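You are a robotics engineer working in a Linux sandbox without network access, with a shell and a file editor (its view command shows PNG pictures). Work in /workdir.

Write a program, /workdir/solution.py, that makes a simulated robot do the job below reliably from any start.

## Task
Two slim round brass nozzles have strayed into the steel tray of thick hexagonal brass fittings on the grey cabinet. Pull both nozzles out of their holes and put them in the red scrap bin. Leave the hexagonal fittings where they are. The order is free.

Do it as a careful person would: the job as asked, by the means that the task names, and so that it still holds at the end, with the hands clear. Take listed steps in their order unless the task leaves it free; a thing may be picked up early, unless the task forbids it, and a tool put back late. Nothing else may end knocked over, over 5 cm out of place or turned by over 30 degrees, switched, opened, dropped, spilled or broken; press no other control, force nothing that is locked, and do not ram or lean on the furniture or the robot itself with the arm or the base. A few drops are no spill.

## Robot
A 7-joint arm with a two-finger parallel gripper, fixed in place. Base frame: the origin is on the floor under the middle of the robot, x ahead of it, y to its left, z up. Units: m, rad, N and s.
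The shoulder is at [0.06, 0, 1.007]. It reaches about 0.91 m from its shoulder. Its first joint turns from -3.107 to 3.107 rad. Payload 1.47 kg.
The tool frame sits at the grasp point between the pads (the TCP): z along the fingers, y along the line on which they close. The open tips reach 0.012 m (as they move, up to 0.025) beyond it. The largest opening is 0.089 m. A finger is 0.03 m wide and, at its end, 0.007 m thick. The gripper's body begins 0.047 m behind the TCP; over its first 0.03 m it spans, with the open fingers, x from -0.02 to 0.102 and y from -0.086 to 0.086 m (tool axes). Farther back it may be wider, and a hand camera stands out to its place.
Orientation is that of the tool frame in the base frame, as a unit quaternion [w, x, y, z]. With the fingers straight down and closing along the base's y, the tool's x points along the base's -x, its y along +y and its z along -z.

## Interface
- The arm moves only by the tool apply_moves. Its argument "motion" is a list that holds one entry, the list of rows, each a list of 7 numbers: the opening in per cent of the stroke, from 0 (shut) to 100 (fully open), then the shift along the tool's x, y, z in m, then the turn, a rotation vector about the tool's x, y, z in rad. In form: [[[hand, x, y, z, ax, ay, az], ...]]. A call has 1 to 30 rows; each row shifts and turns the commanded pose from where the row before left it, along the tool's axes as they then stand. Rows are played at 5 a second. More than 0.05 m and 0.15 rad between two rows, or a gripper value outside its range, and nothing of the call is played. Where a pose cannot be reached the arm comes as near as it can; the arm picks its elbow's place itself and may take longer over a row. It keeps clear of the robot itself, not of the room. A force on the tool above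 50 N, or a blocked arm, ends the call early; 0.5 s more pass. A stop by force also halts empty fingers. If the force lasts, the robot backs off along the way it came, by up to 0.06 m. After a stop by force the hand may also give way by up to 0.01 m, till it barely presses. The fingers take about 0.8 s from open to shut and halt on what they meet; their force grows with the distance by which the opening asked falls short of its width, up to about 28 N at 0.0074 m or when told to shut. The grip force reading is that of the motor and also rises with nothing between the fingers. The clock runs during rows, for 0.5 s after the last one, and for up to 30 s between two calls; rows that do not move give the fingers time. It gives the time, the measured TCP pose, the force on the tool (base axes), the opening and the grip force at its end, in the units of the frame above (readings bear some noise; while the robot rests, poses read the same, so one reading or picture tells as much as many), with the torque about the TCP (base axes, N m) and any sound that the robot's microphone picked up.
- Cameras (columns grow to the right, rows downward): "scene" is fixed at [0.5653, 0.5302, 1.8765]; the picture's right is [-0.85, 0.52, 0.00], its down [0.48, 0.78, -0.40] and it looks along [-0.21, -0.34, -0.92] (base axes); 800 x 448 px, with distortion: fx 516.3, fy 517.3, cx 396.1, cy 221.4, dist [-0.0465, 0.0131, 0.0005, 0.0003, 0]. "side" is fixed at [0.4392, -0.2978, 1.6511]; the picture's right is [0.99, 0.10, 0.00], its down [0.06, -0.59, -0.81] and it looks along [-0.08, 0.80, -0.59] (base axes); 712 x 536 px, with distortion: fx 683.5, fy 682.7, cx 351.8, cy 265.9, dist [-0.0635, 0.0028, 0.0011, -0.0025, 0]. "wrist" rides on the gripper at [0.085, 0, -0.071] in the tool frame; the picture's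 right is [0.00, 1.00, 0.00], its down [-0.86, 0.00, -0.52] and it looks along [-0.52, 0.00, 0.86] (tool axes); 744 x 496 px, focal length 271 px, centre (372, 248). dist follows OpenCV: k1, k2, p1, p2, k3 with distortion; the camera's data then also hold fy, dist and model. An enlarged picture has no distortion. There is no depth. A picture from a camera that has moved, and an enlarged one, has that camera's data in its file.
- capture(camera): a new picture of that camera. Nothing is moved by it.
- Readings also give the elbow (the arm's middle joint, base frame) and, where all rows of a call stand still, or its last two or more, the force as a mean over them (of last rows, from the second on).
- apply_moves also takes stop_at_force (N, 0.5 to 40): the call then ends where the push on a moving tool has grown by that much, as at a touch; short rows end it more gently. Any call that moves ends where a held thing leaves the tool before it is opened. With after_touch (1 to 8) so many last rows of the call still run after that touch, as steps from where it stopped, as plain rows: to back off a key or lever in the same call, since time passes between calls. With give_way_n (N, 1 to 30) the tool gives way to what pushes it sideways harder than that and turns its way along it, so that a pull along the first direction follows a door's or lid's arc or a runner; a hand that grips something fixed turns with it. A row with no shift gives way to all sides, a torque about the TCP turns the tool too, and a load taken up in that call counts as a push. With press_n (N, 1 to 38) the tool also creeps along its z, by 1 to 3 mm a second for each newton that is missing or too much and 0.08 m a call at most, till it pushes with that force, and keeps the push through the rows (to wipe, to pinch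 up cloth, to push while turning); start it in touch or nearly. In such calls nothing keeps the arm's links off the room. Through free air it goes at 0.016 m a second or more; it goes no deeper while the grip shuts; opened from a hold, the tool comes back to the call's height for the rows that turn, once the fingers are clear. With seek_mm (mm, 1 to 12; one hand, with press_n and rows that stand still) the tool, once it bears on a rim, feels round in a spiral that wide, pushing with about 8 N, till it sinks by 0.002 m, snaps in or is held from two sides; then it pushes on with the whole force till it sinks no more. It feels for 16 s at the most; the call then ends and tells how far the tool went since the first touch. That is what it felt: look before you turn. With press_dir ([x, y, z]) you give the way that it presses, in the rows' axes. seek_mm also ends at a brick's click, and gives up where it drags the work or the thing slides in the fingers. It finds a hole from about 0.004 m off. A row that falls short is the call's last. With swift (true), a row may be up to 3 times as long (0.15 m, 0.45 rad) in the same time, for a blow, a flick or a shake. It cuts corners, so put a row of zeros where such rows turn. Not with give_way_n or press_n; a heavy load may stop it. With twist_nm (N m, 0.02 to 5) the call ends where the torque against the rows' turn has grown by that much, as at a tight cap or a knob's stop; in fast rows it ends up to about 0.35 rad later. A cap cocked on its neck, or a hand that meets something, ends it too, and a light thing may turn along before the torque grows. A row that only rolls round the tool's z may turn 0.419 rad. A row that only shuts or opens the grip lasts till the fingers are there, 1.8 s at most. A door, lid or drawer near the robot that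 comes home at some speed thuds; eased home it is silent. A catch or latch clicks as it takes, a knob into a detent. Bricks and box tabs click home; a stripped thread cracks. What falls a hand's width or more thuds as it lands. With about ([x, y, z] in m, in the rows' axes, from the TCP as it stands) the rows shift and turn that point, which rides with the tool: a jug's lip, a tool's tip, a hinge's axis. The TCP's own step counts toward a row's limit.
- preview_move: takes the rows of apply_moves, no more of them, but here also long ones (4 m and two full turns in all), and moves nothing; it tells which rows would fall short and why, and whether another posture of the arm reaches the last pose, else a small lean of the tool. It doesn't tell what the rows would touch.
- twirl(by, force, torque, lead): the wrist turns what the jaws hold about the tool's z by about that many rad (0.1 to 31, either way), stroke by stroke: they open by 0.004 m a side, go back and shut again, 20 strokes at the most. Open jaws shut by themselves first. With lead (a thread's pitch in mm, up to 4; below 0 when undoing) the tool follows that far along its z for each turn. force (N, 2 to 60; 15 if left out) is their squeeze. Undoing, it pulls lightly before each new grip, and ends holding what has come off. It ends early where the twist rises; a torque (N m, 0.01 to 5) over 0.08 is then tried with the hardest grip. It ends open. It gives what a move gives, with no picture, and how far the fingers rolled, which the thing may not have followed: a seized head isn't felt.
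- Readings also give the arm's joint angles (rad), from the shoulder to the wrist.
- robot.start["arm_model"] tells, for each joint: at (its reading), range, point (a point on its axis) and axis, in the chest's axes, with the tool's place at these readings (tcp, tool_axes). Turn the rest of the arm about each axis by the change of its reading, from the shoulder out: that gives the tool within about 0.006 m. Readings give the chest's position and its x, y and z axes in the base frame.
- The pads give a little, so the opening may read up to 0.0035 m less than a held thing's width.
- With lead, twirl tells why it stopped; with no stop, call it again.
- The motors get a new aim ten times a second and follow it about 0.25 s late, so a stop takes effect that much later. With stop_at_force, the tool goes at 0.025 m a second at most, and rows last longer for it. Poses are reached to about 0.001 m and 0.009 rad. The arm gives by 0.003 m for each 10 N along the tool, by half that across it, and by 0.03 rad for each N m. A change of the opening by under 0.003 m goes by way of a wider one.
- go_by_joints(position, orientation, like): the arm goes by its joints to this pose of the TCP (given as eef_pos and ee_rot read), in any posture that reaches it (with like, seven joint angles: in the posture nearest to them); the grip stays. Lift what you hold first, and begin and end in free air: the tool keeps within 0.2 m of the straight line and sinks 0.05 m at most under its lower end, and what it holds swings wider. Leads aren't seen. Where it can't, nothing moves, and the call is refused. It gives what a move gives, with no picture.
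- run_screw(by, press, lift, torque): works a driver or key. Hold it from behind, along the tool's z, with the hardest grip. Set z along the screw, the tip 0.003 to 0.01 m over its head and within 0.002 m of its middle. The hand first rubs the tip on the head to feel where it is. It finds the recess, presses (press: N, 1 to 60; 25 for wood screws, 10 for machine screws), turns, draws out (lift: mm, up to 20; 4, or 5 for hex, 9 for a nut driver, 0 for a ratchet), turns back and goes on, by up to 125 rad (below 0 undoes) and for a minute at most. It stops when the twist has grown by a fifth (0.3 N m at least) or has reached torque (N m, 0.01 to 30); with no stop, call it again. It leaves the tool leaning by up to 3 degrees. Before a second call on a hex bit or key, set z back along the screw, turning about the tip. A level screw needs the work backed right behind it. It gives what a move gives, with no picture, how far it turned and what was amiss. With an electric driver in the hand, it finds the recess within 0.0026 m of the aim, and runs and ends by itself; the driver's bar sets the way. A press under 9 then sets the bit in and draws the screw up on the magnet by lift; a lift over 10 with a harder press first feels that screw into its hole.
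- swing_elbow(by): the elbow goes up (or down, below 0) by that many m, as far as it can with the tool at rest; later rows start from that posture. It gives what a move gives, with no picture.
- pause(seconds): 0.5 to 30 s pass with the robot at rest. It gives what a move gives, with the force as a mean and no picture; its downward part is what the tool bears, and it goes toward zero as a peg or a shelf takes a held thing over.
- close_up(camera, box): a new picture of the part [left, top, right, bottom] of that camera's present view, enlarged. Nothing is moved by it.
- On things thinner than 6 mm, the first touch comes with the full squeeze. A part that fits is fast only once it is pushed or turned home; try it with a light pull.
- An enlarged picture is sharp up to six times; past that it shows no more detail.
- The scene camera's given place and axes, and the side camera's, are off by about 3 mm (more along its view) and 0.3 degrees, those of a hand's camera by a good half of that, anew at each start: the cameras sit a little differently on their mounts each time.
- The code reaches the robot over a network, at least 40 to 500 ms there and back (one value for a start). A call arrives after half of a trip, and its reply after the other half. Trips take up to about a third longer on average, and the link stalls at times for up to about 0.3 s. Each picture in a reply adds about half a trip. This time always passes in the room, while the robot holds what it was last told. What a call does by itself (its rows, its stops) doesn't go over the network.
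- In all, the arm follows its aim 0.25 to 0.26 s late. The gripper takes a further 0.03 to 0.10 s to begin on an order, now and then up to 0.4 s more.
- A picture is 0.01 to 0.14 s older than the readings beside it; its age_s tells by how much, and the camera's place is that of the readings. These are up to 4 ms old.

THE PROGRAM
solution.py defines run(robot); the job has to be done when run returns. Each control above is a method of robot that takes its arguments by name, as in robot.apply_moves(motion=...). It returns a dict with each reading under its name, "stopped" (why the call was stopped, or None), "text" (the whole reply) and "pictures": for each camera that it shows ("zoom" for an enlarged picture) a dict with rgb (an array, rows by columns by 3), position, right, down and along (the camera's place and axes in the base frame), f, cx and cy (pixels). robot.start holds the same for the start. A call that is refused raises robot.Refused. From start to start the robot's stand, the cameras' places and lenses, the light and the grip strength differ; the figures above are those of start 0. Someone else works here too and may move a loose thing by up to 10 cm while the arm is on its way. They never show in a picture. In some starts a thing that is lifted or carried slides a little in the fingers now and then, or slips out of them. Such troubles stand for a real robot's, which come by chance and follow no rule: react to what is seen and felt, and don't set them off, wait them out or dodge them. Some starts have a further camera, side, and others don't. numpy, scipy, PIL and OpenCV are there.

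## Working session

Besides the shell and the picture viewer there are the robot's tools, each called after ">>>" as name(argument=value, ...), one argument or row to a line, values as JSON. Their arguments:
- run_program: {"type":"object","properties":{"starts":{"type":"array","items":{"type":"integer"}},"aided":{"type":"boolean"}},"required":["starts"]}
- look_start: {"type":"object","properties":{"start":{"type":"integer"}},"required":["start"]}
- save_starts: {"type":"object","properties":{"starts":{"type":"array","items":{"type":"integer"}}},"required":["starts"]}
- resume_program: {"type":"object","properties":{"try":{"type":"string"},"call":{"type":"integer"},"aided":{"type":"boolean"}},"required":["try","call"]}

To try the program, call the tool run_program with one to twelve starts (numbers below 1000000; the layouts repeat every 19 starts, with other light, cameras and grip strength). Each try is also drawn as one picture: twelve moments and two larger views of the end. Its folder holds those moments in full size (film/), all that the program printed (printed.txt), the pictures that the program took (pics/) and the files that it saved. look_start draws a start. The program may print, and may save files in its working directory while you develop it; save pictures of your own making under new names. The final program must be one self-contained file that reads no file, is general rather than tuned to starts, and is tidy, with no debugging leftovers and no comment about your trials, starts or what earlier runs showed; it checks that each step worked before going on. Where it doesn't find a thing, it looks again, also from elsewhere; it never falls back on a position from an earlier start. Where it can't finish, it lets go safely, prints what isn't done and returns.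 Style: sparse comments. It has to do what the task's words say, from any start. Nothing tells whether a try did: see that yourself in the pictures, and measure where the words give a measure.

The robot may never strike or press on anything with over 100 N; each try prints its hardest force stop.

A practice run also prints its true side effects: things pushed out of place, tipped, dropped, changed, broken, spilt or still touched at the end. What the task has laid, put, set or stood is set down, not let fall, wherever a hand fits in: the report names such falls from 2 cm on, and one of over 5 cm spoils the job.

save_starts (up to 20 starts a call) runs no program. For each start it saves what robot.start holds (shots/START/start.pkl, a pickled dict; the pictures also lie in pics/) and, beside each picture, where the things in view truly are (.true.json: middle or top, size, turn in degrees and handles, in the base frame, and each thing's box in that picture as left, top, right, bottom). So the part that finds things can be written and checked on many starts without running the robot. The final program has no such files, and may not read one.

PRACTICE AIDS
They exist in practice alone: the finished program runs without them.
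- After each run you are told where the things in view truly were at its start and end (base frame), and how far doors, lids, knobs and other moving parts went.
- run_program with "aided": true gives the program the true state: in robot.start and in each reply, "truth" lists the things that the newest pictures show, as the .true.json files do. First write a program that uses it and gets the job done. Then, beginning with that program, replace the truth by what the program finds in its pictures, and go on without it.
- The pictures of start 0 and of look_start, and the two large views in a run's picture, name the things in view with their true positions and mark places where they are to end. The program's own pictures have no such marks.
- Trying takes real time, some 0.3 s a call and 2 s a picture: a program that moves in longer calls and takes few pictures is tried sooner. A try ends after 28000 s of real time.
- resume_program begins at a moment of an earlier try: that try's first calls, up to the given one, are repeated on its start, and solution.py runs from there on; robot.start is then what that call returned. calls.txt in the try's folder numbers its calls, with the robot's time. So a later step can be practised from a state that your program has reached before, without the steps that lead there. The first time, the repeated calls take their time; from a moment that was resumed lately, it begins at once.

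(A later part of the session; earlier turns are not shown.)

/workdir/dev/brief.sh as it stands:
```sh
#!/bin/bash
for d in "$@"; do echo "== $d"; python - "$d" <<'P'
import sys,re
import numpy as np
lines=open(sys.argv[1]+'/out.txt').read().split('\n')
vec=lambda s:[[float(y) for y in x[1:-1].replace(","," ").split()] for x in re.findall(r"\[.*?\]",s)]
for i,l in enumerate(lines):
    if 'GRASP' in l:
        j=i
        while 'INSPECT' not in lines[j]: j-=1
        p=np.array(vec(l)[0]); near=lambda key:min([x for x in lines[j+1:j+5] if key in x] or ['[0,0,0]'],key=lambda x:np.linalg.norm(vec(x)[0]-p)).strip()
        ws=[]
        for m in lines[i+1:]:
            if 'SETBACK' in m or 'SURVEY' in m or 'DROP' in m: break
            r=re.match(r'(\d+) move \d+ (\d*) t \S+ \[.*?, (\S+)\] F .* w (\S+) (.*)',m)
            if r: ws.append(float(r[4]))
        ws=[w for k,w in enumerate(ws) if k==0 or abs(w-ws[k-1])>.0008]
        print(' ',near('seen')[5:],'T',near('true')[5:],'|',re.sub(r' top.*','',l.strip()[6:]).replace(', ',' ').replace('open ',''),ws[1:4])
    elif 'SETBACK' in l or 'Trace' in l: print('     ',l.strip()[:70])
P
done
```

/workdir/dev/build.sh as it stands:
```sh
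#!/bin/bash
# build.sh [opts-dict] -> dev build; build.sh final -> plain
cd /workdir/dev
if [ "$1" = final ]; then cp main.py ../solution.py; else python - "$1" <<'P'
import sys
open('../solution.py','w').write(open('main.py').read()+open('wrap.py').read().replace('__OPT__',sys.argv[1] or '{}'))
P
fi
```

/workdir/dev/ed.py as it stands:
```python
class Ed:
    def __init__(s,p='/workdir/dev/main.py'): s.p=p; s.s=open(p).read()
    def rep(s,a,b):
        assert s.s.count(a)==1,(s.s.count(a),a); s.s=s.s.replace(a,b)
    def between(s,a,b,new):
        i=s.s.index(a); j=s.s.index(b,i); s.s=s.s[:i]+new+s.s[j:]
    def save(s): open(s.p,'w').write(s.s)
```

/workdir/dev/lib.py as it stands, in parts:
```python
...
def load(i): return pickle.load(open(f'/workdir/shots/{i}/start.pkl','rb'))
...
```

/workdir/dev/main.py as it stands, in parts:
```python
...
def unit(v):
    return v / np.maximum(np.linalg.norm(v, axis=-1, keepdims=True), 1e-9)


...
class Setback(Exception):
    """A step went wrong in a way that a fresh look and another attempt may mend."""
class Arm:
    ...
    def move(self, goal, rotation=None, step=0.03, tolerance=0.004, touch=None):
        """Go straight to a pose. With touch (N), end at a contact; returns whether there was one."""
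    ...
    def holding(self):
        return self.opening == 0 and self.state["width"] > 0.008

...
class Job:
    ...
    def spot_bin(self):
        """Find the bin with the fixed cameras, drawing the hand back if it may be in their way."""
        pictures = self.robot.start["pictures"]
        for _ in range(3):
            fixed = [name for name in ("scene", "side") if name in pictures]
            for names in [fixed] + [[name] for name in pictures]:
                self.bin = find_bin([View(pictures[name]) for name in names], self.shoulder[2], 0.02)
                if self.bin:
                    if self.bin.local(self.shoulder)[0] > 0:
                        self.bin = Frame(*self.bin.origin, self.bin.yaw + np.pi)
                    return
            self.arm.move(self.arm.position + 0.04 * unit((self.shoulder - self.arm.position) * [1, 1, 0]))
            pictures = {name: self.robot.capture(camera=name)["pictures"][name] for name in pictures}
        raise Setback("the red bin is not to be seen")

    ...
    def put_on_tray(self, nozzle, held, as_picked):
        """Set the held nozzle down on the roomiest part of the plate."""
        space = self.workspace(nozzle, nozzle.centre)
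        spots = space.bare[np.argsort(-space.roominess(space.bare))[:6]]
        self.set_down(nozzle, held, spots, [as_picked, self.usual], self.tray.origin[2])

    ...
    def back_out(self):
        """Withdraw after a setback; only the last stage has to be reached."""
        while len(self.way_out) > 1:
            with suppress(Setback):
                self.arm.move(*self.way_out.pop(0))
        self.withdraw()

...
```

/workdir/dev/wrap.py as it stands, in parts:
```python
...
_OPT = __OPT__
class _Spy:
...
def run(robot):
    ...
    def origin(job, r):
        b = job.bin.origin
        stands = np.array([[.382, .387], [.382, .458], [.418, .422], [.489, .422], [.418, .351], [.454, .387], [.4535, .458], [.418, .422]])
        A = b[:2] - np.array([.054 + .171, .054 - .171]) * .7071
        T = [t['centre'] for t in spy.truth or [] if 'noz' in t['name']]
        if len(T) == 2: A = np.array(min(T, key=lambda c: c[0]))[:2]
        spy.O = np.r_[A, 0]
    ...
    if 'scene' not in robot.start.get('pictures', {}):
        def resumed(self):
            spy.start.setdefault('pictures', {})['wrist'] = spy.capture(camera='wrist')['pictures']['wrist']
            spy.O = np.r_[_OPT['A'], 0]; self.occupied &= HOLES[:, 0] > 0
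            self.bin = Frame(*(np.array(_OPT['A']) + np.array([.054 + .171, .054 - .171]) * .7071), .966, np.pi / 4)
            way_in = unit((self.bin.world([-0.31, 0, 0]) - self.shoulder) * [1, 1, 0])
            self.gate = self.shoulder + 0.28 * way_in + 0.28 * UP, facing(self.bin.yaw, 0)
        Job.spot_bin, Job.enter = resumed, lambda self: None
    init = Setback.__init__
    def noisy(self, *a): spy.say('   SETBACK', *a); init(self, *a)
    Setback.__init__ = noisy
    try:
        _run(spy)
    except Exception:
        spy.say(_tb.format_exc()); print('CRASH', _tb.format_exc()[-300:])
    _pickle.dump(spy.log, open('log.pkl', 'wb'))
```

>>> run_program(
  starts=[206,207,208,209,210,211],
  aided=true,
)

```text
start 206: the program ran to its end; ended at 529 s after 234 calls; force stops 0; side effects: none; picture: runs/031_start206/film.png
truly, at the start (base frame, m): brass nozzle middle [0.567, 0.501, 0.979], turned -135.0 degrees; scrap bin middle [0.649, 0.338, 1.028], turned -45.0 degrees; brass nozzle middle [0.489, 0.422, 0.979], turned -135.0 degrees
truly, at the end (base frame, m): brass nozzle middle [0.634, 0.312, 0.981], turned 122.0 degrees; scrap bin middle [0.649, 0.338, 1.028], turned -45.0 degrees; brass nozzle middle [0.683, 0.371, 0.981], turned 133.0 degrees
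Setback: the nozzle slipped out of the fingers
Setback: test drop
Setback: the nozzle slipped out of the fingers
Setback: test drop
Setback: the nozzle has moved
Setback: the nozzle slipped out of the fingers
Both nozzles are in the scrap bin.

start 207: the program ran to its end; ended at 277 s after 125 calls; force stops 0; side effects: none; picture: runs/031_start207/film.png
truly, at the start (base frame, m): brass nozzle middle [0.461, 0.536, 0.979], turned -135.0 degrees; scrap bin middle [0.543, 0.373, 1.028], turned -45.0 degrees; brass nozzle middle [0.382, 0.458, 0.979], turned -135.0 degrees
truly, at the end (base frame, m): brass nozzle middle [0.572, 0.403, 0.981], turned 128.0 degrees; scrap bin middle [0.543, 0.373, 1.028], turned -45.0 degrees; brass nozzle middle [0.521, 0.352, 0.981], turned 135.0 degrees
Setback: test drop
Setback: test drop
Both nozzles are in the scrap bin.

start 208: the program ran to its end; ended at 380 s after 171 calls; force stops 0; side effects: none; picture: runs/031_start208/film.png
truly, at the start (base frame, m): brass nozzle middle [0.461, 0.536, 0.979], turned -135.0 degrees; scrap bin middle [0.543, 0.373, 1.028], turned -45.0 degrees; brass nozzle middle [0.382, 0.458, 0.979], turned -135.0 degrees
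truly, at the end (base frame, m): brass nozzle middle [0.56, 0.395, 0.981], turned 128.0 degrees; scrap bin middle [0.543, 0.374, 1.028], turned -45.0 degrees; brass nozzle middle [0.509, 0.343, 0.981], turned -46.0 degrees
Setback: the nozzle slipped out of the fingers
Setback: test drop
Setback: test drop
Both nozzles are in the scrap bin.

start 209: the program ran to its end; ended at 465 s after 205 calls; force stops 0; side effects: none; picture: runs/031_start209/film.png
truly, at the start (base frame, m): brass nozzle middle [0.461, 0.465, 0.979], turned -135.0 degrees; scrap bin middle [0.543, 0.303, 1.028], turned -45.0 degrees; brass nozzle middle [0.383, 0.387, 0.979], turned -135.0 degrees
truly, at the end (base frame, m): brass nozzle middle [0.521, 0.28, 0.981], turned -47.0 degrees; scrap bin middle [0.543, 0.303, 1.028], turned -45.0 degrees; brass nozzle middle [0.581, 0.341, 0.981], turned -69.0 degrees
Setback: the nozzle slipped out of the fingers
Setback: test drop
Setback: test drop
Setback: the nozzle slipped out of the fingers
Setback: the nozzle slipped out of the fingers
Both nozzles are in the scrap bin.

start 210: the program ran to its end; ended at 262 s after 120 calls; force stops 0; side effects: none; picture: runs/031_start210/film.png
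truly, at the start (base frame, m): brass nozzle middle [0.496, 0.501, 0.979], turned -135.0 degrees; scrap bin middle [0.578, 0.338, 1.028], turned -45.0 degrees; brass nozzle middle [0.418, 0.422, 0.979], turned -135.0 degrees
truly, at the end (base frame, m): brass nozzle middle [0.547, 0.304, 0.995], turned -135.0 degrees; scrap bin middle [0.578, 0.338, 1.028], turned -45.0 degrees; brass nozzle middle [0.598, 0.359, 0.995], turned 146.0 degrees
Setback: test drop
Setback: test drop
Both nozzles are in the scrap bin.

start 211: the program ran to its end; ended at 760 s after 383 calls; force stops 0; side effects: none; picture: runs/031_start211/film.png
truly, at the start (base frame, m): brass nozzle middle [0.567, 0.501, 0.979], turned -135.0 degrees; scrap bin middle [0.649, 0.338, 1.028], turned -45.0 degrees; brass nozzle middle [0.489, 0.422, 0.979], turned -135.0 degrees
truly, at the end (base frame, m): brass nozzle middle [0.625, 0.316, 0.995], turned -120.0 degrees; scrap bin middle [0.649, 0.338, 1.028], turned -45.0 degrees; brass nozzle middle [0.669, 0.358, 0.981], turned 128.0 degrees
Setback: test drop
Setback: test drop
Setback: the nozzle slipped out of the fingers
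Both nozzles are in the scrap bin.
```

```bash
cd /workdir; dev/brief.sh runs/031_start211 | cut -c1-200; python dev/slips.py -a runs/031*
```

```text
== runs/031_start211
  [0.0001, 0.0005, 0.9783] [0.0, 0.0, 1.0] 0.85 T [0.0, 0.0, 0.979] 0 | 2.44 [0.0076 0.0005 0.9933] x [1.0 0.0 0.0] z [0.0 0.0 -1.0] 0.036 0.022  [0.0225]
      SETBACK test drop
  [-0.0233, -0.035, 0.9751] [-0.93, -0.06, -0.37] 0.85 T [-0.0233, -0.0346, 0.976] 111 | 2.46 [-0.0113 -0.0322 0.9961] x [0.99 0.03 0.1] z [0.1 -0.12 -0.99] 0.036 0.022  [0.022]
      SETBACK test drop
  [0.1098, 0.0002, 0.9786] [0.0, 0.0, 1.0] 0.81 T [0.1096, 0.0007, 0.979] 0 | 1.53 [0.1087 -0.0017 1.0198] x [0.9 -0.26 0.35] z [0.36 0.0 -0.93] 0.04 0.016  [0.0152, 0.0273, 0.0889]
  [0.1022, 0.0315, 0.9753] [-0.99, -0.15, -0.06] 0.86 T [0.1018, 0.0325, 0.977] 97 | -0.19 [0.0755 0.0212 1.0061] x [0.85 0.06 0.52] z [0.5 0.21 -0.84] 0.0 0.0 ROLL [ 0.002 -0.012  0.   ] [0.0882]
  [0.1057, 0.0299, 0.9756] [-0.95, -0.3, -0.04] 0.86 T [0.1054, 0.0304, 0.977] 97 | -0.34 [0.0884 0.0186 1.0073] x [0.96 -0.23 0.17] z [0.21 0.12 -0.97] 0.0 0.0 ROLL [-0.013 -0.019  0.   ] [0.0887]
  [0.1051, 0.0276, 0.9753] [-0.94, -0.32, -0.08] 0.85 T [0.1047, 0.0283, 0.977] 97 | -0.26 [0.0704 0.0181 1.002] x [0.77 -0.24 0.59] z [0.63 0.19 -0.75] 0.0 0.0 ROLL [ 0.008 -0.022  0.   ] [0.0882]
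  [0.1143, 0.0285, 0.9762] [-0.91, -0.42, 0.0] 0.83 T [0.1138, 0.029, 0.977] 97 | 0.26 [0.0844 0.0166 1.0065] x [0.86 -0.14 0.48] z [0.5 0.21 -0.84] 0.0 0.0 ROLL [ 0.01  -0.021  0.   ] [0.0887]
  [0.125, 0.0211, 0.9749] [-0.91, -0.42, -0.01] 0.87 T [0.1252, 0.0219, 0.977] 97 | 0.63 [0.1022 0.0108 0.9979] x [0.74 0.14 0.66] z [0.63 0.19 -0.75] 0.024 0.016  [0.0153, 0.0]
      SETBACK the nozzle slipped out of the fingers
  [0.0638, -0.0743, 0.9733] [-1.0, -0.08, 0.0] 0.87 T [0.0636, -0.0735, 0.974] 91 | -0.43 [0.0299 -0.0578 0.9982] x [0.5 0.86 0.09] z [0.62 -0.28 -0.73] 0.0 0.0 ROLL [0.004 0.005 0.   ] [0.0886]
  [0.0689, -0.0749, 0.9727] [-1.0, -0.05, -0.02] 0.87 T [0.0693, -0.075, 0.974] 91 | -0.66 [0.0659 -0.0589 0.9956] x [-0.04 0.97 -0.25] z [0.1 -0.24 -0.97] 0.064 0.0509 PINCH [0.015 0.01  0.011] [0.05
  [0.0833, -0.0645, 0.9752] [-1.0, -0.05, -0.02] 0.84 T [0.0827, -0.0643, 0.977] 90 | 0.35 [0.0781 -0.0535 0.9984] x [-0.04 0.97 -0.25] z [0.2 -0.24 -0.95] 0.064 0.0517 PINCH [-0.04   0.003  0.008] [0
  [0.0412, -0.0643, 0.9756] [-1.0, -0.04, -0.03] 0.87 T [0.0417, -0.0643, 0.976] 97 | 0.53 [0.0388 -0.0542 0.9956] x [-0.04 0.97 -0.25] z [0.1 -0.24 -0.97] 0.064 0.0508 PINCH [-0.04   0.003  0.008] [0
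  [-0.0011, -0.0608, 0.9754] [-0.99, -0.04, -0.14] 0.89 T [-0.0007, -0.0615, 0.977] 97 | 0.54 [-0.0012 -0.0438 0.991] x [-0.02 0.99 -0.12] z [0.0 -0.12 -0.99] 0.064 0.0512 PINCH [0.016 0.023 0.008] [0
  [0.0136, -0.0378, 0.9765] [-0.94, 0.0, -0.35] 0.86 T [0.0134, -0.0375, 0.976] 112 | 2.26 [0.0237 -0.0358 0.998] x [0.98 -0.02 0.21] z [0.21 -0.12 -0.97] 0.03 0.022  [0.022, 0.0339, 0.0888]
031_start206
     z0.995 t0.00 [22.4, 15.3, 10.5, 0.1] LOST v-0.00 z1.05
     z0.997 t0.36 [22.4] down None
     z1.000 t0.63 [22.1, 0.0] LOST v-0.03 z1.02
     z0.998 t0.10 [21.9] down None
     z0.994 t0.00 [21.6] down 1.0053
     z0.994 t0.00 [21.4, 0.1] LOST v0.00 z1.04
     z0.993 t0.00 [21.6] down 1.0034
031_start207
     z0.993 t0.00 [22.1] down None
     z0.996 t0.21 [22.6] down None
     z0.996 t0.36 [15.0] down 1.0036
     z0.997 t0.62 [21.6] down 1.0043
031_start208
     z0.995 t0.10 [22.2, 5.0] down None
     z0.995 t0.21 [22.5, 22.0] down None
     z0.992 t0.00 [22.0] down None
     z0.999 t0.50 [15.6] down 1.005
     z0.997 t0.35 [23.3, 22.7] down 1.0017
031_start209
     z0.993 t0.00 [22.5, 0.0] LOST v-0.04 z1.16
     z0.994 t0.00 [22.3, 21.8] down None
     z0.993 t0.00 [21.6] down None
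     z0.994 t0.00 [21.6] down 0.9998
     z0.997 t0.10 [22.3, 0.0] LOST v-0.03 z1.02
     z0.995 t0.00 [21.9, 0.0] LOST v-0.04 z1.02
     z0.992 t0.00 [14.8] down 1.0199
031_start210
     z0.994 t0.00 [22.5] down None
     z1.003 t0.00 [22.1] down None
     z1.019 t0.36 [22.1] down 1.0277
     z0.994 t0.10 [22.8] down 1.0105
031_start211
     z0.993 t0.00 [22.5] down None
     z0.996 t0.10 [22.0] down None
     z1.020 t0.36 [15.2] down 1.039
     z0.998 t0.63 [15.3, 14.5, 0.0] LOST v-0.07 z1.17
     z0.998 t0.21 [22.0] down 1.0165
```

```bash
cd /workdir/dev; cp main.py main_v7.py; python - <<'P'
from ed import Ed
e=Ed('/workdir/dev/wrap.py')
e.rep("    init = Setback.__init__\n","""    if _OPT.get('giveup'):
        G = globals(); fb, psd, cnt = find_bin, plan_set_down, [0]
        def blind(*a):
            cnt[0] += 1
            return None if cnt[0] <= len(robot.start['pictures']) + 1 else fb(*a)
        G['find_bin'], G['MAX_ROUNDS'] = blind, 2
        G['plan_set_down'] = lambda held, o, space, spots, r, floor: None if floor > space.tray.origin[2] + .002 else psd(held, o, space, spots, r, floor)
    init = Setback.__init__
""")
e.save()
P
./build.sh "{'giveup':1}"
```

```text
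(no output)
```

>>> run_program(
  starts=[212,80],
  aided=true,
)

```text
start 212: the program ran to its end; ended at 145 s after 60 calls; force stops 0; side effects: none; picture: runs/032_start212/film.png
truly, at the start (base frame, m): brass nozzle middle [0.461, 0.536, 0.979], turned -135.0 degrees; scrap bin middle [0.543, 0.373, 1.028], turned -45.0 degrees; brass nozzle middle [0.382, 0.458, 0.979], turned -135.0 degrees
truly, at the end (base frame, m): brass nozzle middle [0.461, 0.536, 0.979], turned -135.0 degrees; scrap bin middle [0.543, 0.373, 1.028], turned -45.0 degrees; brass nozzle middle [0.377, 0.455, 0.974], turned -42.0 degrees
Setback: the nozzle slipped out of the fingers
Setback: there is no clear place to set the nozzle down
Not done: 0 of 2 nozzles were last seen in the scrap bin.

start 80: the program ran to its end; ended at 2 s after 1 calls; force stops 1, the hardest at 77 N; side effects: none; picture: runs/032_start80/film.png
truly, at the start (base frame, m): brass nozzle middle [0.461, 0.465, 0.979], turned -135.0 degrees; scrap bin middle [0.543, 0.303, 1.028], turned -45.0 degrees; brass nozzle middle [0.382, 0.387, 0.979], turned -135.0 degrees; brass fitting middle [0.513, 0.517, 0.979], turned 98.0 degrees; brass fitting middle [0.538, 0.492, 0.979], turned -22.0 degrees; brass fitting middle [0.565, 0.466, 0.979], turned 47.0 degrees; brass fitting middle [0.538, 0.544, 0.979], turned 164.0 degrees
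truly, at the end (base frame, m): brass nozzle middle [0.461, 0.465, 0.979], turned -135.0 degrees; scrap bin middle [0.543, 0.303, 1.028], turned -45.0 degrees; brass nozzle middle [0.382, 0.387, 0.979], turned -135.0 degrees; brass fitting middle [0.513, 0.517, 0.979], turned 98.0 degrees; brass fitting middle [0.538, 0.492, 0.979], turned -22.0 degrees
Giving up: the arm met something
Not done: 0 of 2 nozzles were last seen in the scrap bin.
```

```bash
cd /workdir; cat runs/032_start80/out.txt | cut -c1-220; head -14 runs/028_start80/out.txt | cut -c1-200; python - <<'P'
import pickle
l=pickle.load(open('runs/032_start80/log.pkl','rb'))
s=l[0][1]
print({k:s[k] for k in ('eef_pos','ee_rot','joint angles','elbow','force')})
P
ls runs/032_start80/film; tail -25 runs/032_start212/out.txt | cut -c1-150
```

```text
1 move 2  t 2.1 [0.4239, 0.079, 1.2744] F [2.7, -0.9, 1.0] w 0.0889 stopped in row 2: the force on the tool passed its limit at 77 N (the readings are from af 
      q [0.197, 0.529, 1.745, 0.859, -0.62, 2.34, -1.422] elbow [0.1861, -0.0759, 1.2653]
   SETBACK the arm met something
   (spot_bin 6.5s)
1 move 9  t 5.7 [-0.0977, -0.1731, 1.2819] F [0.0, -0.5, -0.1] w 0.0889  
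2 joints t 6.9 [-0.0981, -0.1733, 1.2825] [-0.445, 0.457, 1.651, 0.876, -0.585, 2.218, -1.791] elbow [-0.4081, -0.1459, 1.2722] None
3 joints t 8.2 [-0.0984, -0.1734, 1.2815] [-0.389, 0.248, 1.196, 0.915, -0.265, 2.121, -1.491] elbow [-0.4224, -0.1108, 1.2886] None
4 joints t 9.6 [-0.098, -0.1727, 1.2822] [-0.007, 0.15, 0.611, 0.916, -0.101, 2.101, -1.068] elbow [-0.4197, -0.0892, 1.2879] None
5 joints t 11.0 [-0.0976, -0.1725, 1.2818] [0.422, 0.129, 0.073, 0.92, -0.012, 2.096, -0.641] elbow [-0.4164, -0.074, 1.2901] None
6 joints t 12.2 [-0.0975, -0.1726, 1.2817] [0.435, 0.129, 0.058, 0.92, -0.01, 2.096, -0.286] elbow [-0.4178, -0.074, 1.2924] None
7 move 2  t 13.1 [-0.0976, -0.1727, 1.2817] F [0.0, -0.2, -0.2] w 0.0889  
8 move 6  t 14.9 [0.032, -0.1722, 1.2006] F [0.8, -0.4, 0.9] w 0.0889  
9 capture 1 q [0.431, -0.129, 0.065] elbow [-0.4867, -0.0445, 1.3058]
10 move 5  t 19.8 [0.0851, -0.0407, 1.2026] F [-0.4, -0.2, 1.0] w 0.0889  
11 capture 2 q [0.546, -0.005, 0.25] elbow [-0.4477, -0.0476, 1.2982]
12 move 4  t 21.5 [-0.0339, -0.0375, 1.2027] F [0.3, -0.3, 0.4] w 0.0889  
13 capture 3 q [0.592, -0.412, 0.161] elbow [-0.5679, -0.0219, 1.2945]
{'eef_pos': [0.2473, 0.3911, 1.2823], 'ee_rot': [0.0, 0.0, 1.0, 0.0], 'joint angles': [0.335, 0.555, 1.735, 0.785, -0.766, 2.293, -1.611], 'elbow': [0.1847, 0.0987, 1.2597], 'force': [-0.3, -0.8, -0.1]}
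00_0s.png
01_0s.png
02_0s.png
03_0s.png
04_0s.png
05_0s.png
06_2s.png
07_2s.png
08_2s.png
09_2s.png
10_2s.png
11_2s.png
40 preview every row is in reach
   GRASP 2.41 [0.009, -0.0039, 0.9933] x [0.87, -0.5, 0.0] z [0.0, 0.0, -1.0] open 0.036 0.022  top [0.0568, -0.0377, 1.1651]
   (choose_contact 8.9s)
41 move 5  t 112.3 [0.0574, -0.0399, 1.1638] F [-0.6, 0.0, 0.2] w 0.0358  
42 move 5  t 114.2 [0.0081, -0.0042, 1.0434] F [0.0, 0.6, -0.2] w 0.0358  
43 close_up 13 q [0.689, 0.33, 0.326] elbow [-0.4112, -0.095, 1.2685]
44 move 6 5 t 116.6 [0.0103, -0.0035, 1.0187] F [0.2, -0.1, 0.1] w 0.0358  
45 move 9 4 t 119.2 [0.0075, -0.004, 0.9933] F [-0.6, 0.2, 0.2] w 0.0358  
46 move 1 4 t 120.2 [0.0091, -0.004, 0.9941] F [-0.3, 0.5, -0.9] w 0.0358  
47 move 2  t 121.9 [0.0091, -0.004, 0.9939] F [-0.3, 0.4, 0.2] w 0.0223  
48 move 5 10 t 123.7 [0.0097, -0.0039, 1.0185] F [0.9, 0.2, -0.9] w 0.0157  
49 move 1  t 124.8 [0.0088, -0.004, 1.0435] F [-0.9, 0.0, -0.7] w 0.0157  
50 move 5  t 126.6 [0.0568, -0.0367, 1.1657] F [0.2, 0.2, -0.2] w 0.0157  
51 move 5  t 128.4 [0.0569, -0.1732, 1.1645] F [0.4, 0.2, 0.1] w 0.0157  
52 capture 14 q [0.44, 0.075, 0.206] elbow [-0.4798, -0.1113, 1.2955]
   SETBACK there is no clear place to set the nozzle down
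53 move 7  t 132.4 [0.0006, -0.0015, 1.1642] F [0.4, -0.8, -1.3] w 0.0157  
54 move 4  t 134.0 [-0.0016, 0.0012, 1.0659] F [0.1, -0.4, -0.8] w 0.0151  
55 move 1  t 135.0 [0.0001, -0.0006, 1.0632] F [0.0, 0.2, -0.8] w 0.0151  
56 move 8 3 t 137.3 [-0.0004, -0.0023, 1.024] F [0.0, 0.5, -0.6] w 0.0151  
57 move 14 3 t 138.8 [-0.0001, -0.0019, 1.0236] F [-0.7, -0.5, -0.1] w 0.0151 stopped in row 4: the force on the tool changed by as much as was asked;
      q [0.565, -0.068, 0.403, 2.159, -0.131, 0.517, 0.278] elbow [-0.5206, -0.082, 1.3025]
58 move 2  t 140.2 [-0.0001, -0.0019, 1.0235] F [-0.1, 0.1, 0.0] w 0.0283  
59 move 5  t 141.9 [-0.0001, -0.0003, 1.1649] F [-0.4, 0.1, 0.7] w 0.0283  
60 move 12  t 145.1 [-0.2817, -0.171, 1.2875] F [0.0, 0.3, -0.4] w 0.0881  
```

View /workdir/runs/032_start80/film.png

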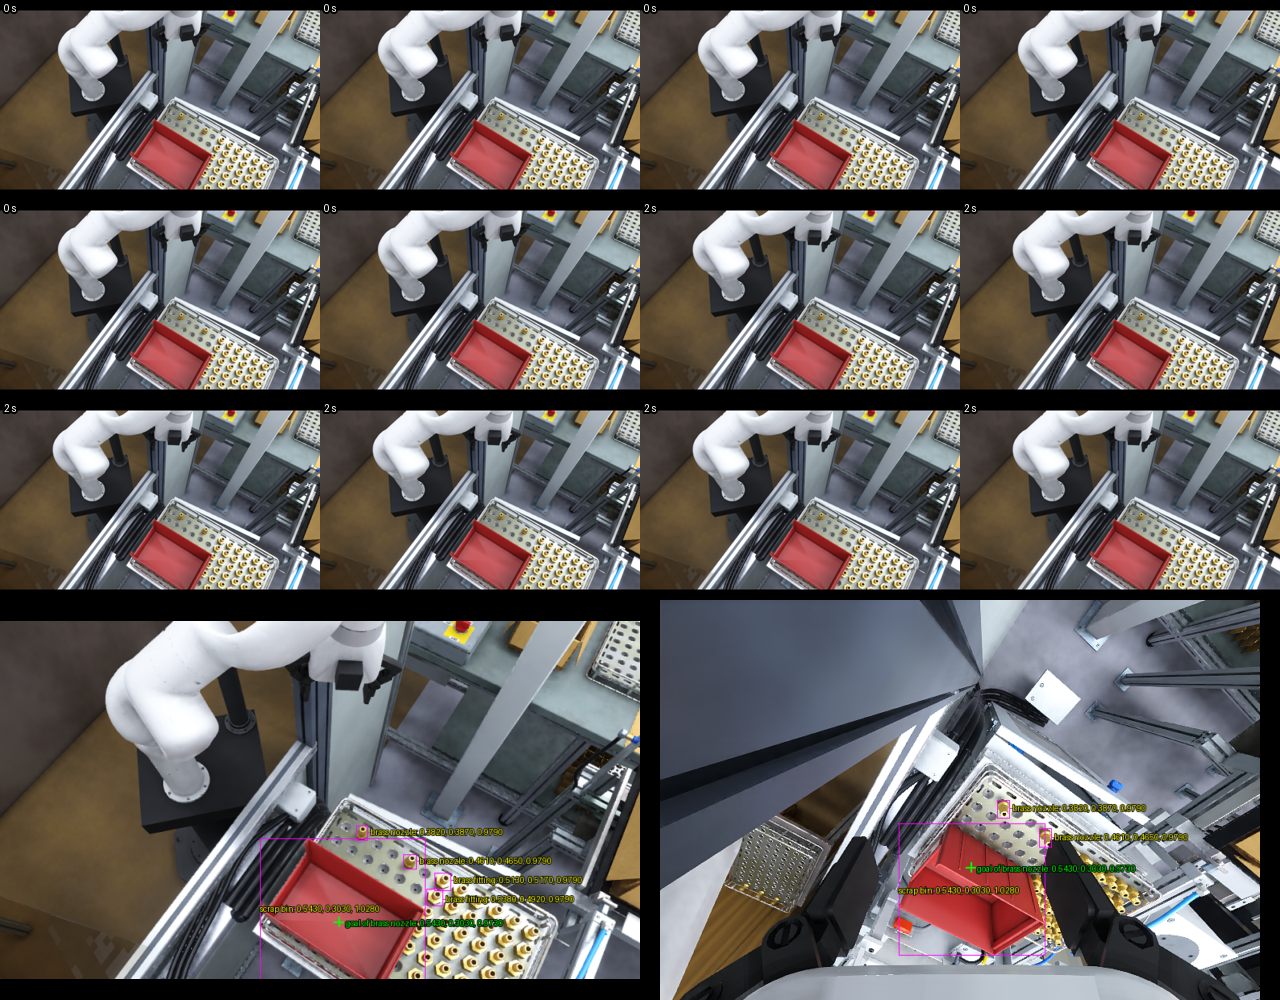

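```bash
cd /workdir/dev; python - <<'P'
from ed import Ed
e=Ed()
e.rep('''        """Find the bin with the fixed cameras, drawing the hand back if it may be in their way."""''','''        """Find the bin before the arm moves: with the fixed cameras together, else with each camera alone."""''')
e.rep('''            self.arm.move(self.arm.position + 0.04 * unit((self.shoulder - self.arm.position) * [1, 1, 0]))
''','')
e.save()
P
./build.sh "{'giveup':1}"; cat lib.py | head -40; ls ../shots | wc -l; ls ../shots | sort -n | tr '\n' ' '
```

```text
import pickle,json,numpy as np,cv2
def load(i): return pickle.load(open(f'/workdir/shots/{i}/start.pkl','rb'))
def truth(i): return json.load(open(f'/workdir/shots/{i}/pics/000_scene.true.json'))['things']
def origin(i):
    n=[t['centre'] for t in truth(i) if 'nozzle' in t['name']]
    n=min(n,key=lambda c:c[0]+c[1]); return np.array([n[0],n[1],0])
S=np.sqrt(.5); RT=np.array([[S,-S,0],[S,S,0],[0,0,1]])
def KD(p):
    return np.array([[p['f'],0,p['cx']],[0,p.get('fy',p['f']),p['cy']],[0,0,1]]),np.array(p.get('dist',np.zeros(5)),float)
def RR(p): return np.array([p['right'],p['down'],p['along']],float)
def ray(p,px):
    K,D=KD(p); n=cv2.undistortPoints(np.array([[px]],float),K,D)[0,0]
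    d=RR(p).T@np.array([n[0],n[1],1]); return d/np.linalg.norm(d)
def proj(p,X):
    K,D=KD(p); X=np.asarray(X,float).reshape(-1,3)
    c=(X-np.array(p['position']))@RR(p).T
    return cv2.projectPoints(c,np.zeros(3),np.zeros(3),K,D)[0].reshape(-1,2)
def tri(obs):
    A=np.zeros((3,3));b=np.zeros(3);L=[]
    for i,c,px in obs:
        p=load(i)['pictures'][c]; o=RT.T@(p['position']-origin(i)); d=RT.T@ray(p,px)
        M=np.eye(3)-np.outer(d,d);A+=M;b+=M@o;L.append((M,o))
    x=np.linalg.solve(A,b); return x.round(3),[round(float(np.linalg.norm(M@(x-o))),4) for M,o in L]
def onz(i,c,px,z):
    p=load(i)['pictures'][c]; o=RT.T@(p['position']-origin(i)); d=RT.T@ray(p,px)
    return (o+d*(z-o[2])/d[2]).round(3)
119
0 1 2 3 4 5 6 7 8 9 10 11 12 13 14 15 16 17 18 42 43 44 45 46 47 48 49 50 51 52 53 54 55 56 57 58 59 60 61 62 63 64 65 66 67 68 69 70 71 72 73 74 75 76 77 78 79 80 81 110 111 112 113 114 115 116 117 118 119 120 121 122 123 124 125 126 127 128 129 130 131 132 133 134 135 136 137 138 139 140 141 142 143 144 145 146 147 148 149 150 151 152 153 154 155 156 157 158 159 160 161 162 163 164 165 166 167 168 169 
```

>>> run_program(
  starts=[80],
  aided=true,
)

```text
start 80: the program ran to its end; ended at 69 s after 35 calls; force stops 0; side effects: none; picture: runs/033_start80/film.png
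truly, at the start (base frame, m): brass nozzle middle [0.461, 0.465, 0.979], turned -135.0 degrees; scrap bin middle [0.543, 0.303, 1.028], turned -45.0 degrees; brass nozzle middle [0.382, 0.387, 0.979], turned -135.0 degrees; brass fitting middle [0.513, 0.517, 0.979], turned 98.0 degrees; brass fitting middle [0.538, 0.492, 0.979], turned -22.0 degrees; brass fitting middle [0.565, 0.466, 0.979], turned 47.0 degrees; brass fitting middle [0.538, 0.544, 0.979], turned 164.0 degrees
truly, at the end (base frame, m): brass nozzle middle [0.461, 0.465, 0.979], turned -135.0 degrees; scrap bin middle [0.543, 0.303, 1.028], turned -45.0 degrees; brass nozzle middle [0.46, 0.389, 0.991], turned -110.0 degrees; brass fitting middle [0.513, 0.517, 0.979], turned 98.0 degrees; brass fitting middle [0.538, 0.492, 0.979], turned -22.0 degrees; brass fitting middle [0.565, 0.466, 0.979], turned 47.0 degrees; brass fitting middle [0.591, 0.44, 0.979], turned -78.0 degrees; finished parts tray middle [0.578, 0.426, 0.965], turned -135.0 degrees; brass fitting middle [0.538, 0.544, 0.979], turned 164.0 degrees; brass fitting middle [0.564, 0.517, 0.979], turned 32.0 degrees; brass fitting middle [0.59, 0.492, 0.979], turned 112.0 degrees; brass fitting middle [0.617, 0.414, 0.979], turned 105.0 degrees; brass fitting middle [0.617, 0.465, 0.979], turned -18.0 degrees; brass fitting middle [0.565, 0.57, 0.979], turned 93.0 degrees; brass fitting middle [0.591, 0.544, 0.979], turned -5.0 degrees; brass fitting middle [0.643, 0.44, 0.979], turned -136.0 degrees
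Setback: there is no clear place to set the nozzle down
Setback: there is no clear place to set the nozzle down
The arm could not be brought clear: the nozzle slipped out of the fingers
Not done: 0 of 2 nozzles were last seen in the scrap bin.
```

```bash
cd /workdir/dev; python - <<'P'
from ed import Ed
e=Ed()
e.rep('''        self.back_out()
        if self.arm.holding():
            self.put_on_tray(*self.load)
        if self.gate:
''','''        """Put down what is still held, and bring the hand clear."""
        self.back_out()
        if self.arm.holding():
            with suppress(Setback):
                self.put_on_tray(*self.load)
            self.back_out()
        if self.arm.holding():
            raise Setback("a nozzle could not be set down")
        if self.gate:
''')
e.save()
P
./build.sh
```

```text
(no output)
```

>>> save_starts(
  starts=[300,301,302,303,304,305,306,307,308,309,310,311,312,313,314,315,316,317,318,319],
)

```text
shots/300: start.pkl, pics/000_scene.true.json, pics/000_wrist.true.json, pics/000_side.true.json
shots/301: start.pkl, pics/000_scene.true.json, pics/000_wrist.true.json, pics/000_side.true.json
shots/302: start.pkl, pics/000_scene.true.json, pics/000_wrist.true.json, pics/000_side.true.json
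shots/303: start.pkl, pics/000_scene.true.json, pics/000_wrist.true.json, pics/000_side.true.json
shots/304: start.pkl, pics/000_scene.true.json, pics/000_wrist.true.json, pics/000_side.true.json
shots/305: start.pkl, pics/000_scene.true.json, pics/000_wrist.true.json, pics/000_side.true.json
shots/306: start.pkl, pics/000_scene.true.json, pics/000_wrist.true.json, pics/000_side.true.json
shots/307: start.pkl, pics/000_scene.true.json, pics/000_wrist.true.json, pics/000_side.true.json
shots/308: start.pkl, pics/000_scene.true.json, pics/000_wrist.true.json, pics/000_side.true.json
shots/309: start.pkl, pics/000_scene.true.json, pics/000_wrist.true.json, pics/000_side.true.json
shots/310: start.pkl, pics/000_scene.true.json, pics/000_wrist.true.json, pics/000_side.true.json
shots/311: start.pkl, pics/000_scene.true.json, pics/000_wrist.true.json, pics/000_side.true.json
shots/312: start.pkl, pics/000_scene.true.json, pics/000_wrist.true.json, pics/000_side.true.json
shots/313: start.pkl, pics/000_scene.true.json, pics/000_wrist.true.json, pics/000_side.true.json
shots/314: start.pkl, pics/000_scene.true.json, pics/000_wrist.true.json, pics/000_side.true.json
shots/315: start.pkl, pics/000_scene.true.json, pics/000_wrist.true.json, pics/000_side.true.json
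shots/316: start.pkl, pics/000_scene.true.json, pics/000_wrist.true.json, pics/000_side.true.json
shots/317: start.pkl, pics/000_scene.true.json, pics/000_wrist.true.json, pics/000_side.true.json
shots/318: start.pkl, pics/000_scene.true.json, pics/000_wrist.true.json, pics/000_side.true.json
shots/319: start.pkl, pics/000_scene.true.json, pics/000_wrist.true.json, pics/000_side.true.json
```

>>> save_starts(
  starts=[320,321,322,323,324,325,326,327,328,329,330,331,332,333,334,335,336,337,338,339],
)

```text
shots/320: start.pkl, pics/000_scene.true.json, pics/000_wrist.true.json, pics/000_side.true.json
shots/321: start.pkl, pics/000_scene.true.json, pics/000_wrist.true.json, pics/000_side.true.json
shots/322: start.pkl, pics/000_scene.true.json, pics/000_wrist.true.json, pics/000_side.true.json
shots/323: start.pkl, pics/000_scene.true.json, pics/000_wrist.true.json, pics/000_side.true.json
shots/324: start.pkl, pics/000_scene.true.json, pics/000_wrist.true.json, pics/000_side.true.json
shots/325: start.pkl, pics/000_scene.true.json, pics/000_wrist.true.json, pics/000_side.true.json
shots/326: start.pkl, pics/000_scene.true.json, pics/000_wrist.true.json, pics/000_side.true.json
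shots/327: start.pkl, pics/000_scene.true.json, pics/000_wrist.true.json, pics/000_side.true.json
shots/328: start.pkl, pics/000_scene.true.json, pics/000_wrist.true.json, pics/000_side.true.json
shots/329: start.pkl, pics/000_scene.true.json, pics/000_wrist.true.json, pics/000_side.true.json
shots/330: start.pkl, pics/000_scene.true.json, pics/000_wrist.true.json, pics/000_side.true.json
shots/331: start.pkl, pics/000_scene.true.json, pics/000_wrist.true.json, pics/000_side.true.json
shots/332: start.pkl, pics/000_scene.true.json, pics/000_wrist.true.json, pics/000_side.true.json
shots/333: start.pkl, pics/000_scene.true.json, pics/000_wrist.true.json, pics/000_side.true.json
shots/334: start.pkl, pics/000_scene.true.json, pics/000_wrist.true.json, pics/000_side.true.json
shots/335: start.pkl, pics/000_scene.true.json, pics/000_wrist.true.json, pics/000_side.true.json
shots/336: start.pkl, pics/000_scene.true.json, pics/000_wrist.true.json, pics/000_side.true.json
shots/337: start.pkl, pics/000_scene.true.json, pics/000_wrist.true.json, pics/000_side.true.json
shots/338: start.pkl, pics/000_scene.true.json, pics/000_wrist.true.json, pics/000_side.true.json
shots/339: start.pkl, pics/000_scene.true.json, pics/000_wrist.true.json, pics/000_side.true.json
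```

>>> save_starts(
  starts=[340,341,342,343,344,345,346,347,348,349,350,351,352,353,354,355,356,357,358,359],
)

```text
shots/340: start.pkl, pics/000_scene.true.json, pics/000_wrist.true.json, pics/000_side.true.json
shots/341: start.pkl, pics/000_scene.true.json, pics/000_wrist.true.json, pics/000_side.true.json
shots/342: start.pkl, pics/000_scene.true.json, pics/000_wrist.true.json, pics/000_side.true.json
shots/343: start.pkl, pics/000_scene.true.json, pics/000_wrist.true.json, pics/000_side.true.json
shots/344: start.pkl, pics/000_scene.true.json, pics/000_wrist.true.json, pics/000_side.true.json
shots/345: start.pkl, pics/000_scene.true.json, pics/000_wrist.true.json, pics/000_side.true.json
shots/346: start.pkl, pics/000_scene.true.json, pics/000_wrist.true.json, pics/000_side.true.json
shots/347: start.pkl, pics/000_scene.true.json, pics/000_wrist.true.json, pics/000_side.true.json
shots/348: start.pkl, pics/000_scene.true.json, pics/000_wrist.true.json, pics/000_side.true.json
shots/349: start.pkl, pics/000_scene.true.json, pics/000_wrist.true.json, pics/000_side.true.json
shots/350: start.pkl, pics/000_scene.true.json, pics/000_wrist.true.json, pics/000_side.true.json
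shots/351: start.pkl, pics/000_scene.true.json, pics/000_wrist.true.json, pics/000_side.true.json
shots/352: start.pkl, pics/000_scene.true.json, pics/000_wrist.true.json, pics/000_side.true.json
shots/353: start.pkl, pics/000_scene.true.json, pics/000_wrist.true.json, pics/000_side.true.json
shots/354: start.pkl, pics/000_scene.true.json, pics/000_wrist.true.json, pics/000_side.true.json
shots/355: start.pkl, pics/000_scene.true.json, pics/000_wrist.true.json, pics/000_side.true.json
shots/356: start.pkl, pics/000_scene.true.json, pics/000_wrist.true.json, pics/000_side.true.json
shots/357: start.pkl, pics/000_scene.true.json, pics/000_wrist.true.json, pics/000_side.true.json
shots/358: start.pkl, pics/000_scene.true.json, pics/000_wrist.true.json, pics/000_side.true.json
shots/359: start.pkl, pics/000_scene.true.json, pics/000_wrist.true.json, pics/000_side.true.json
```

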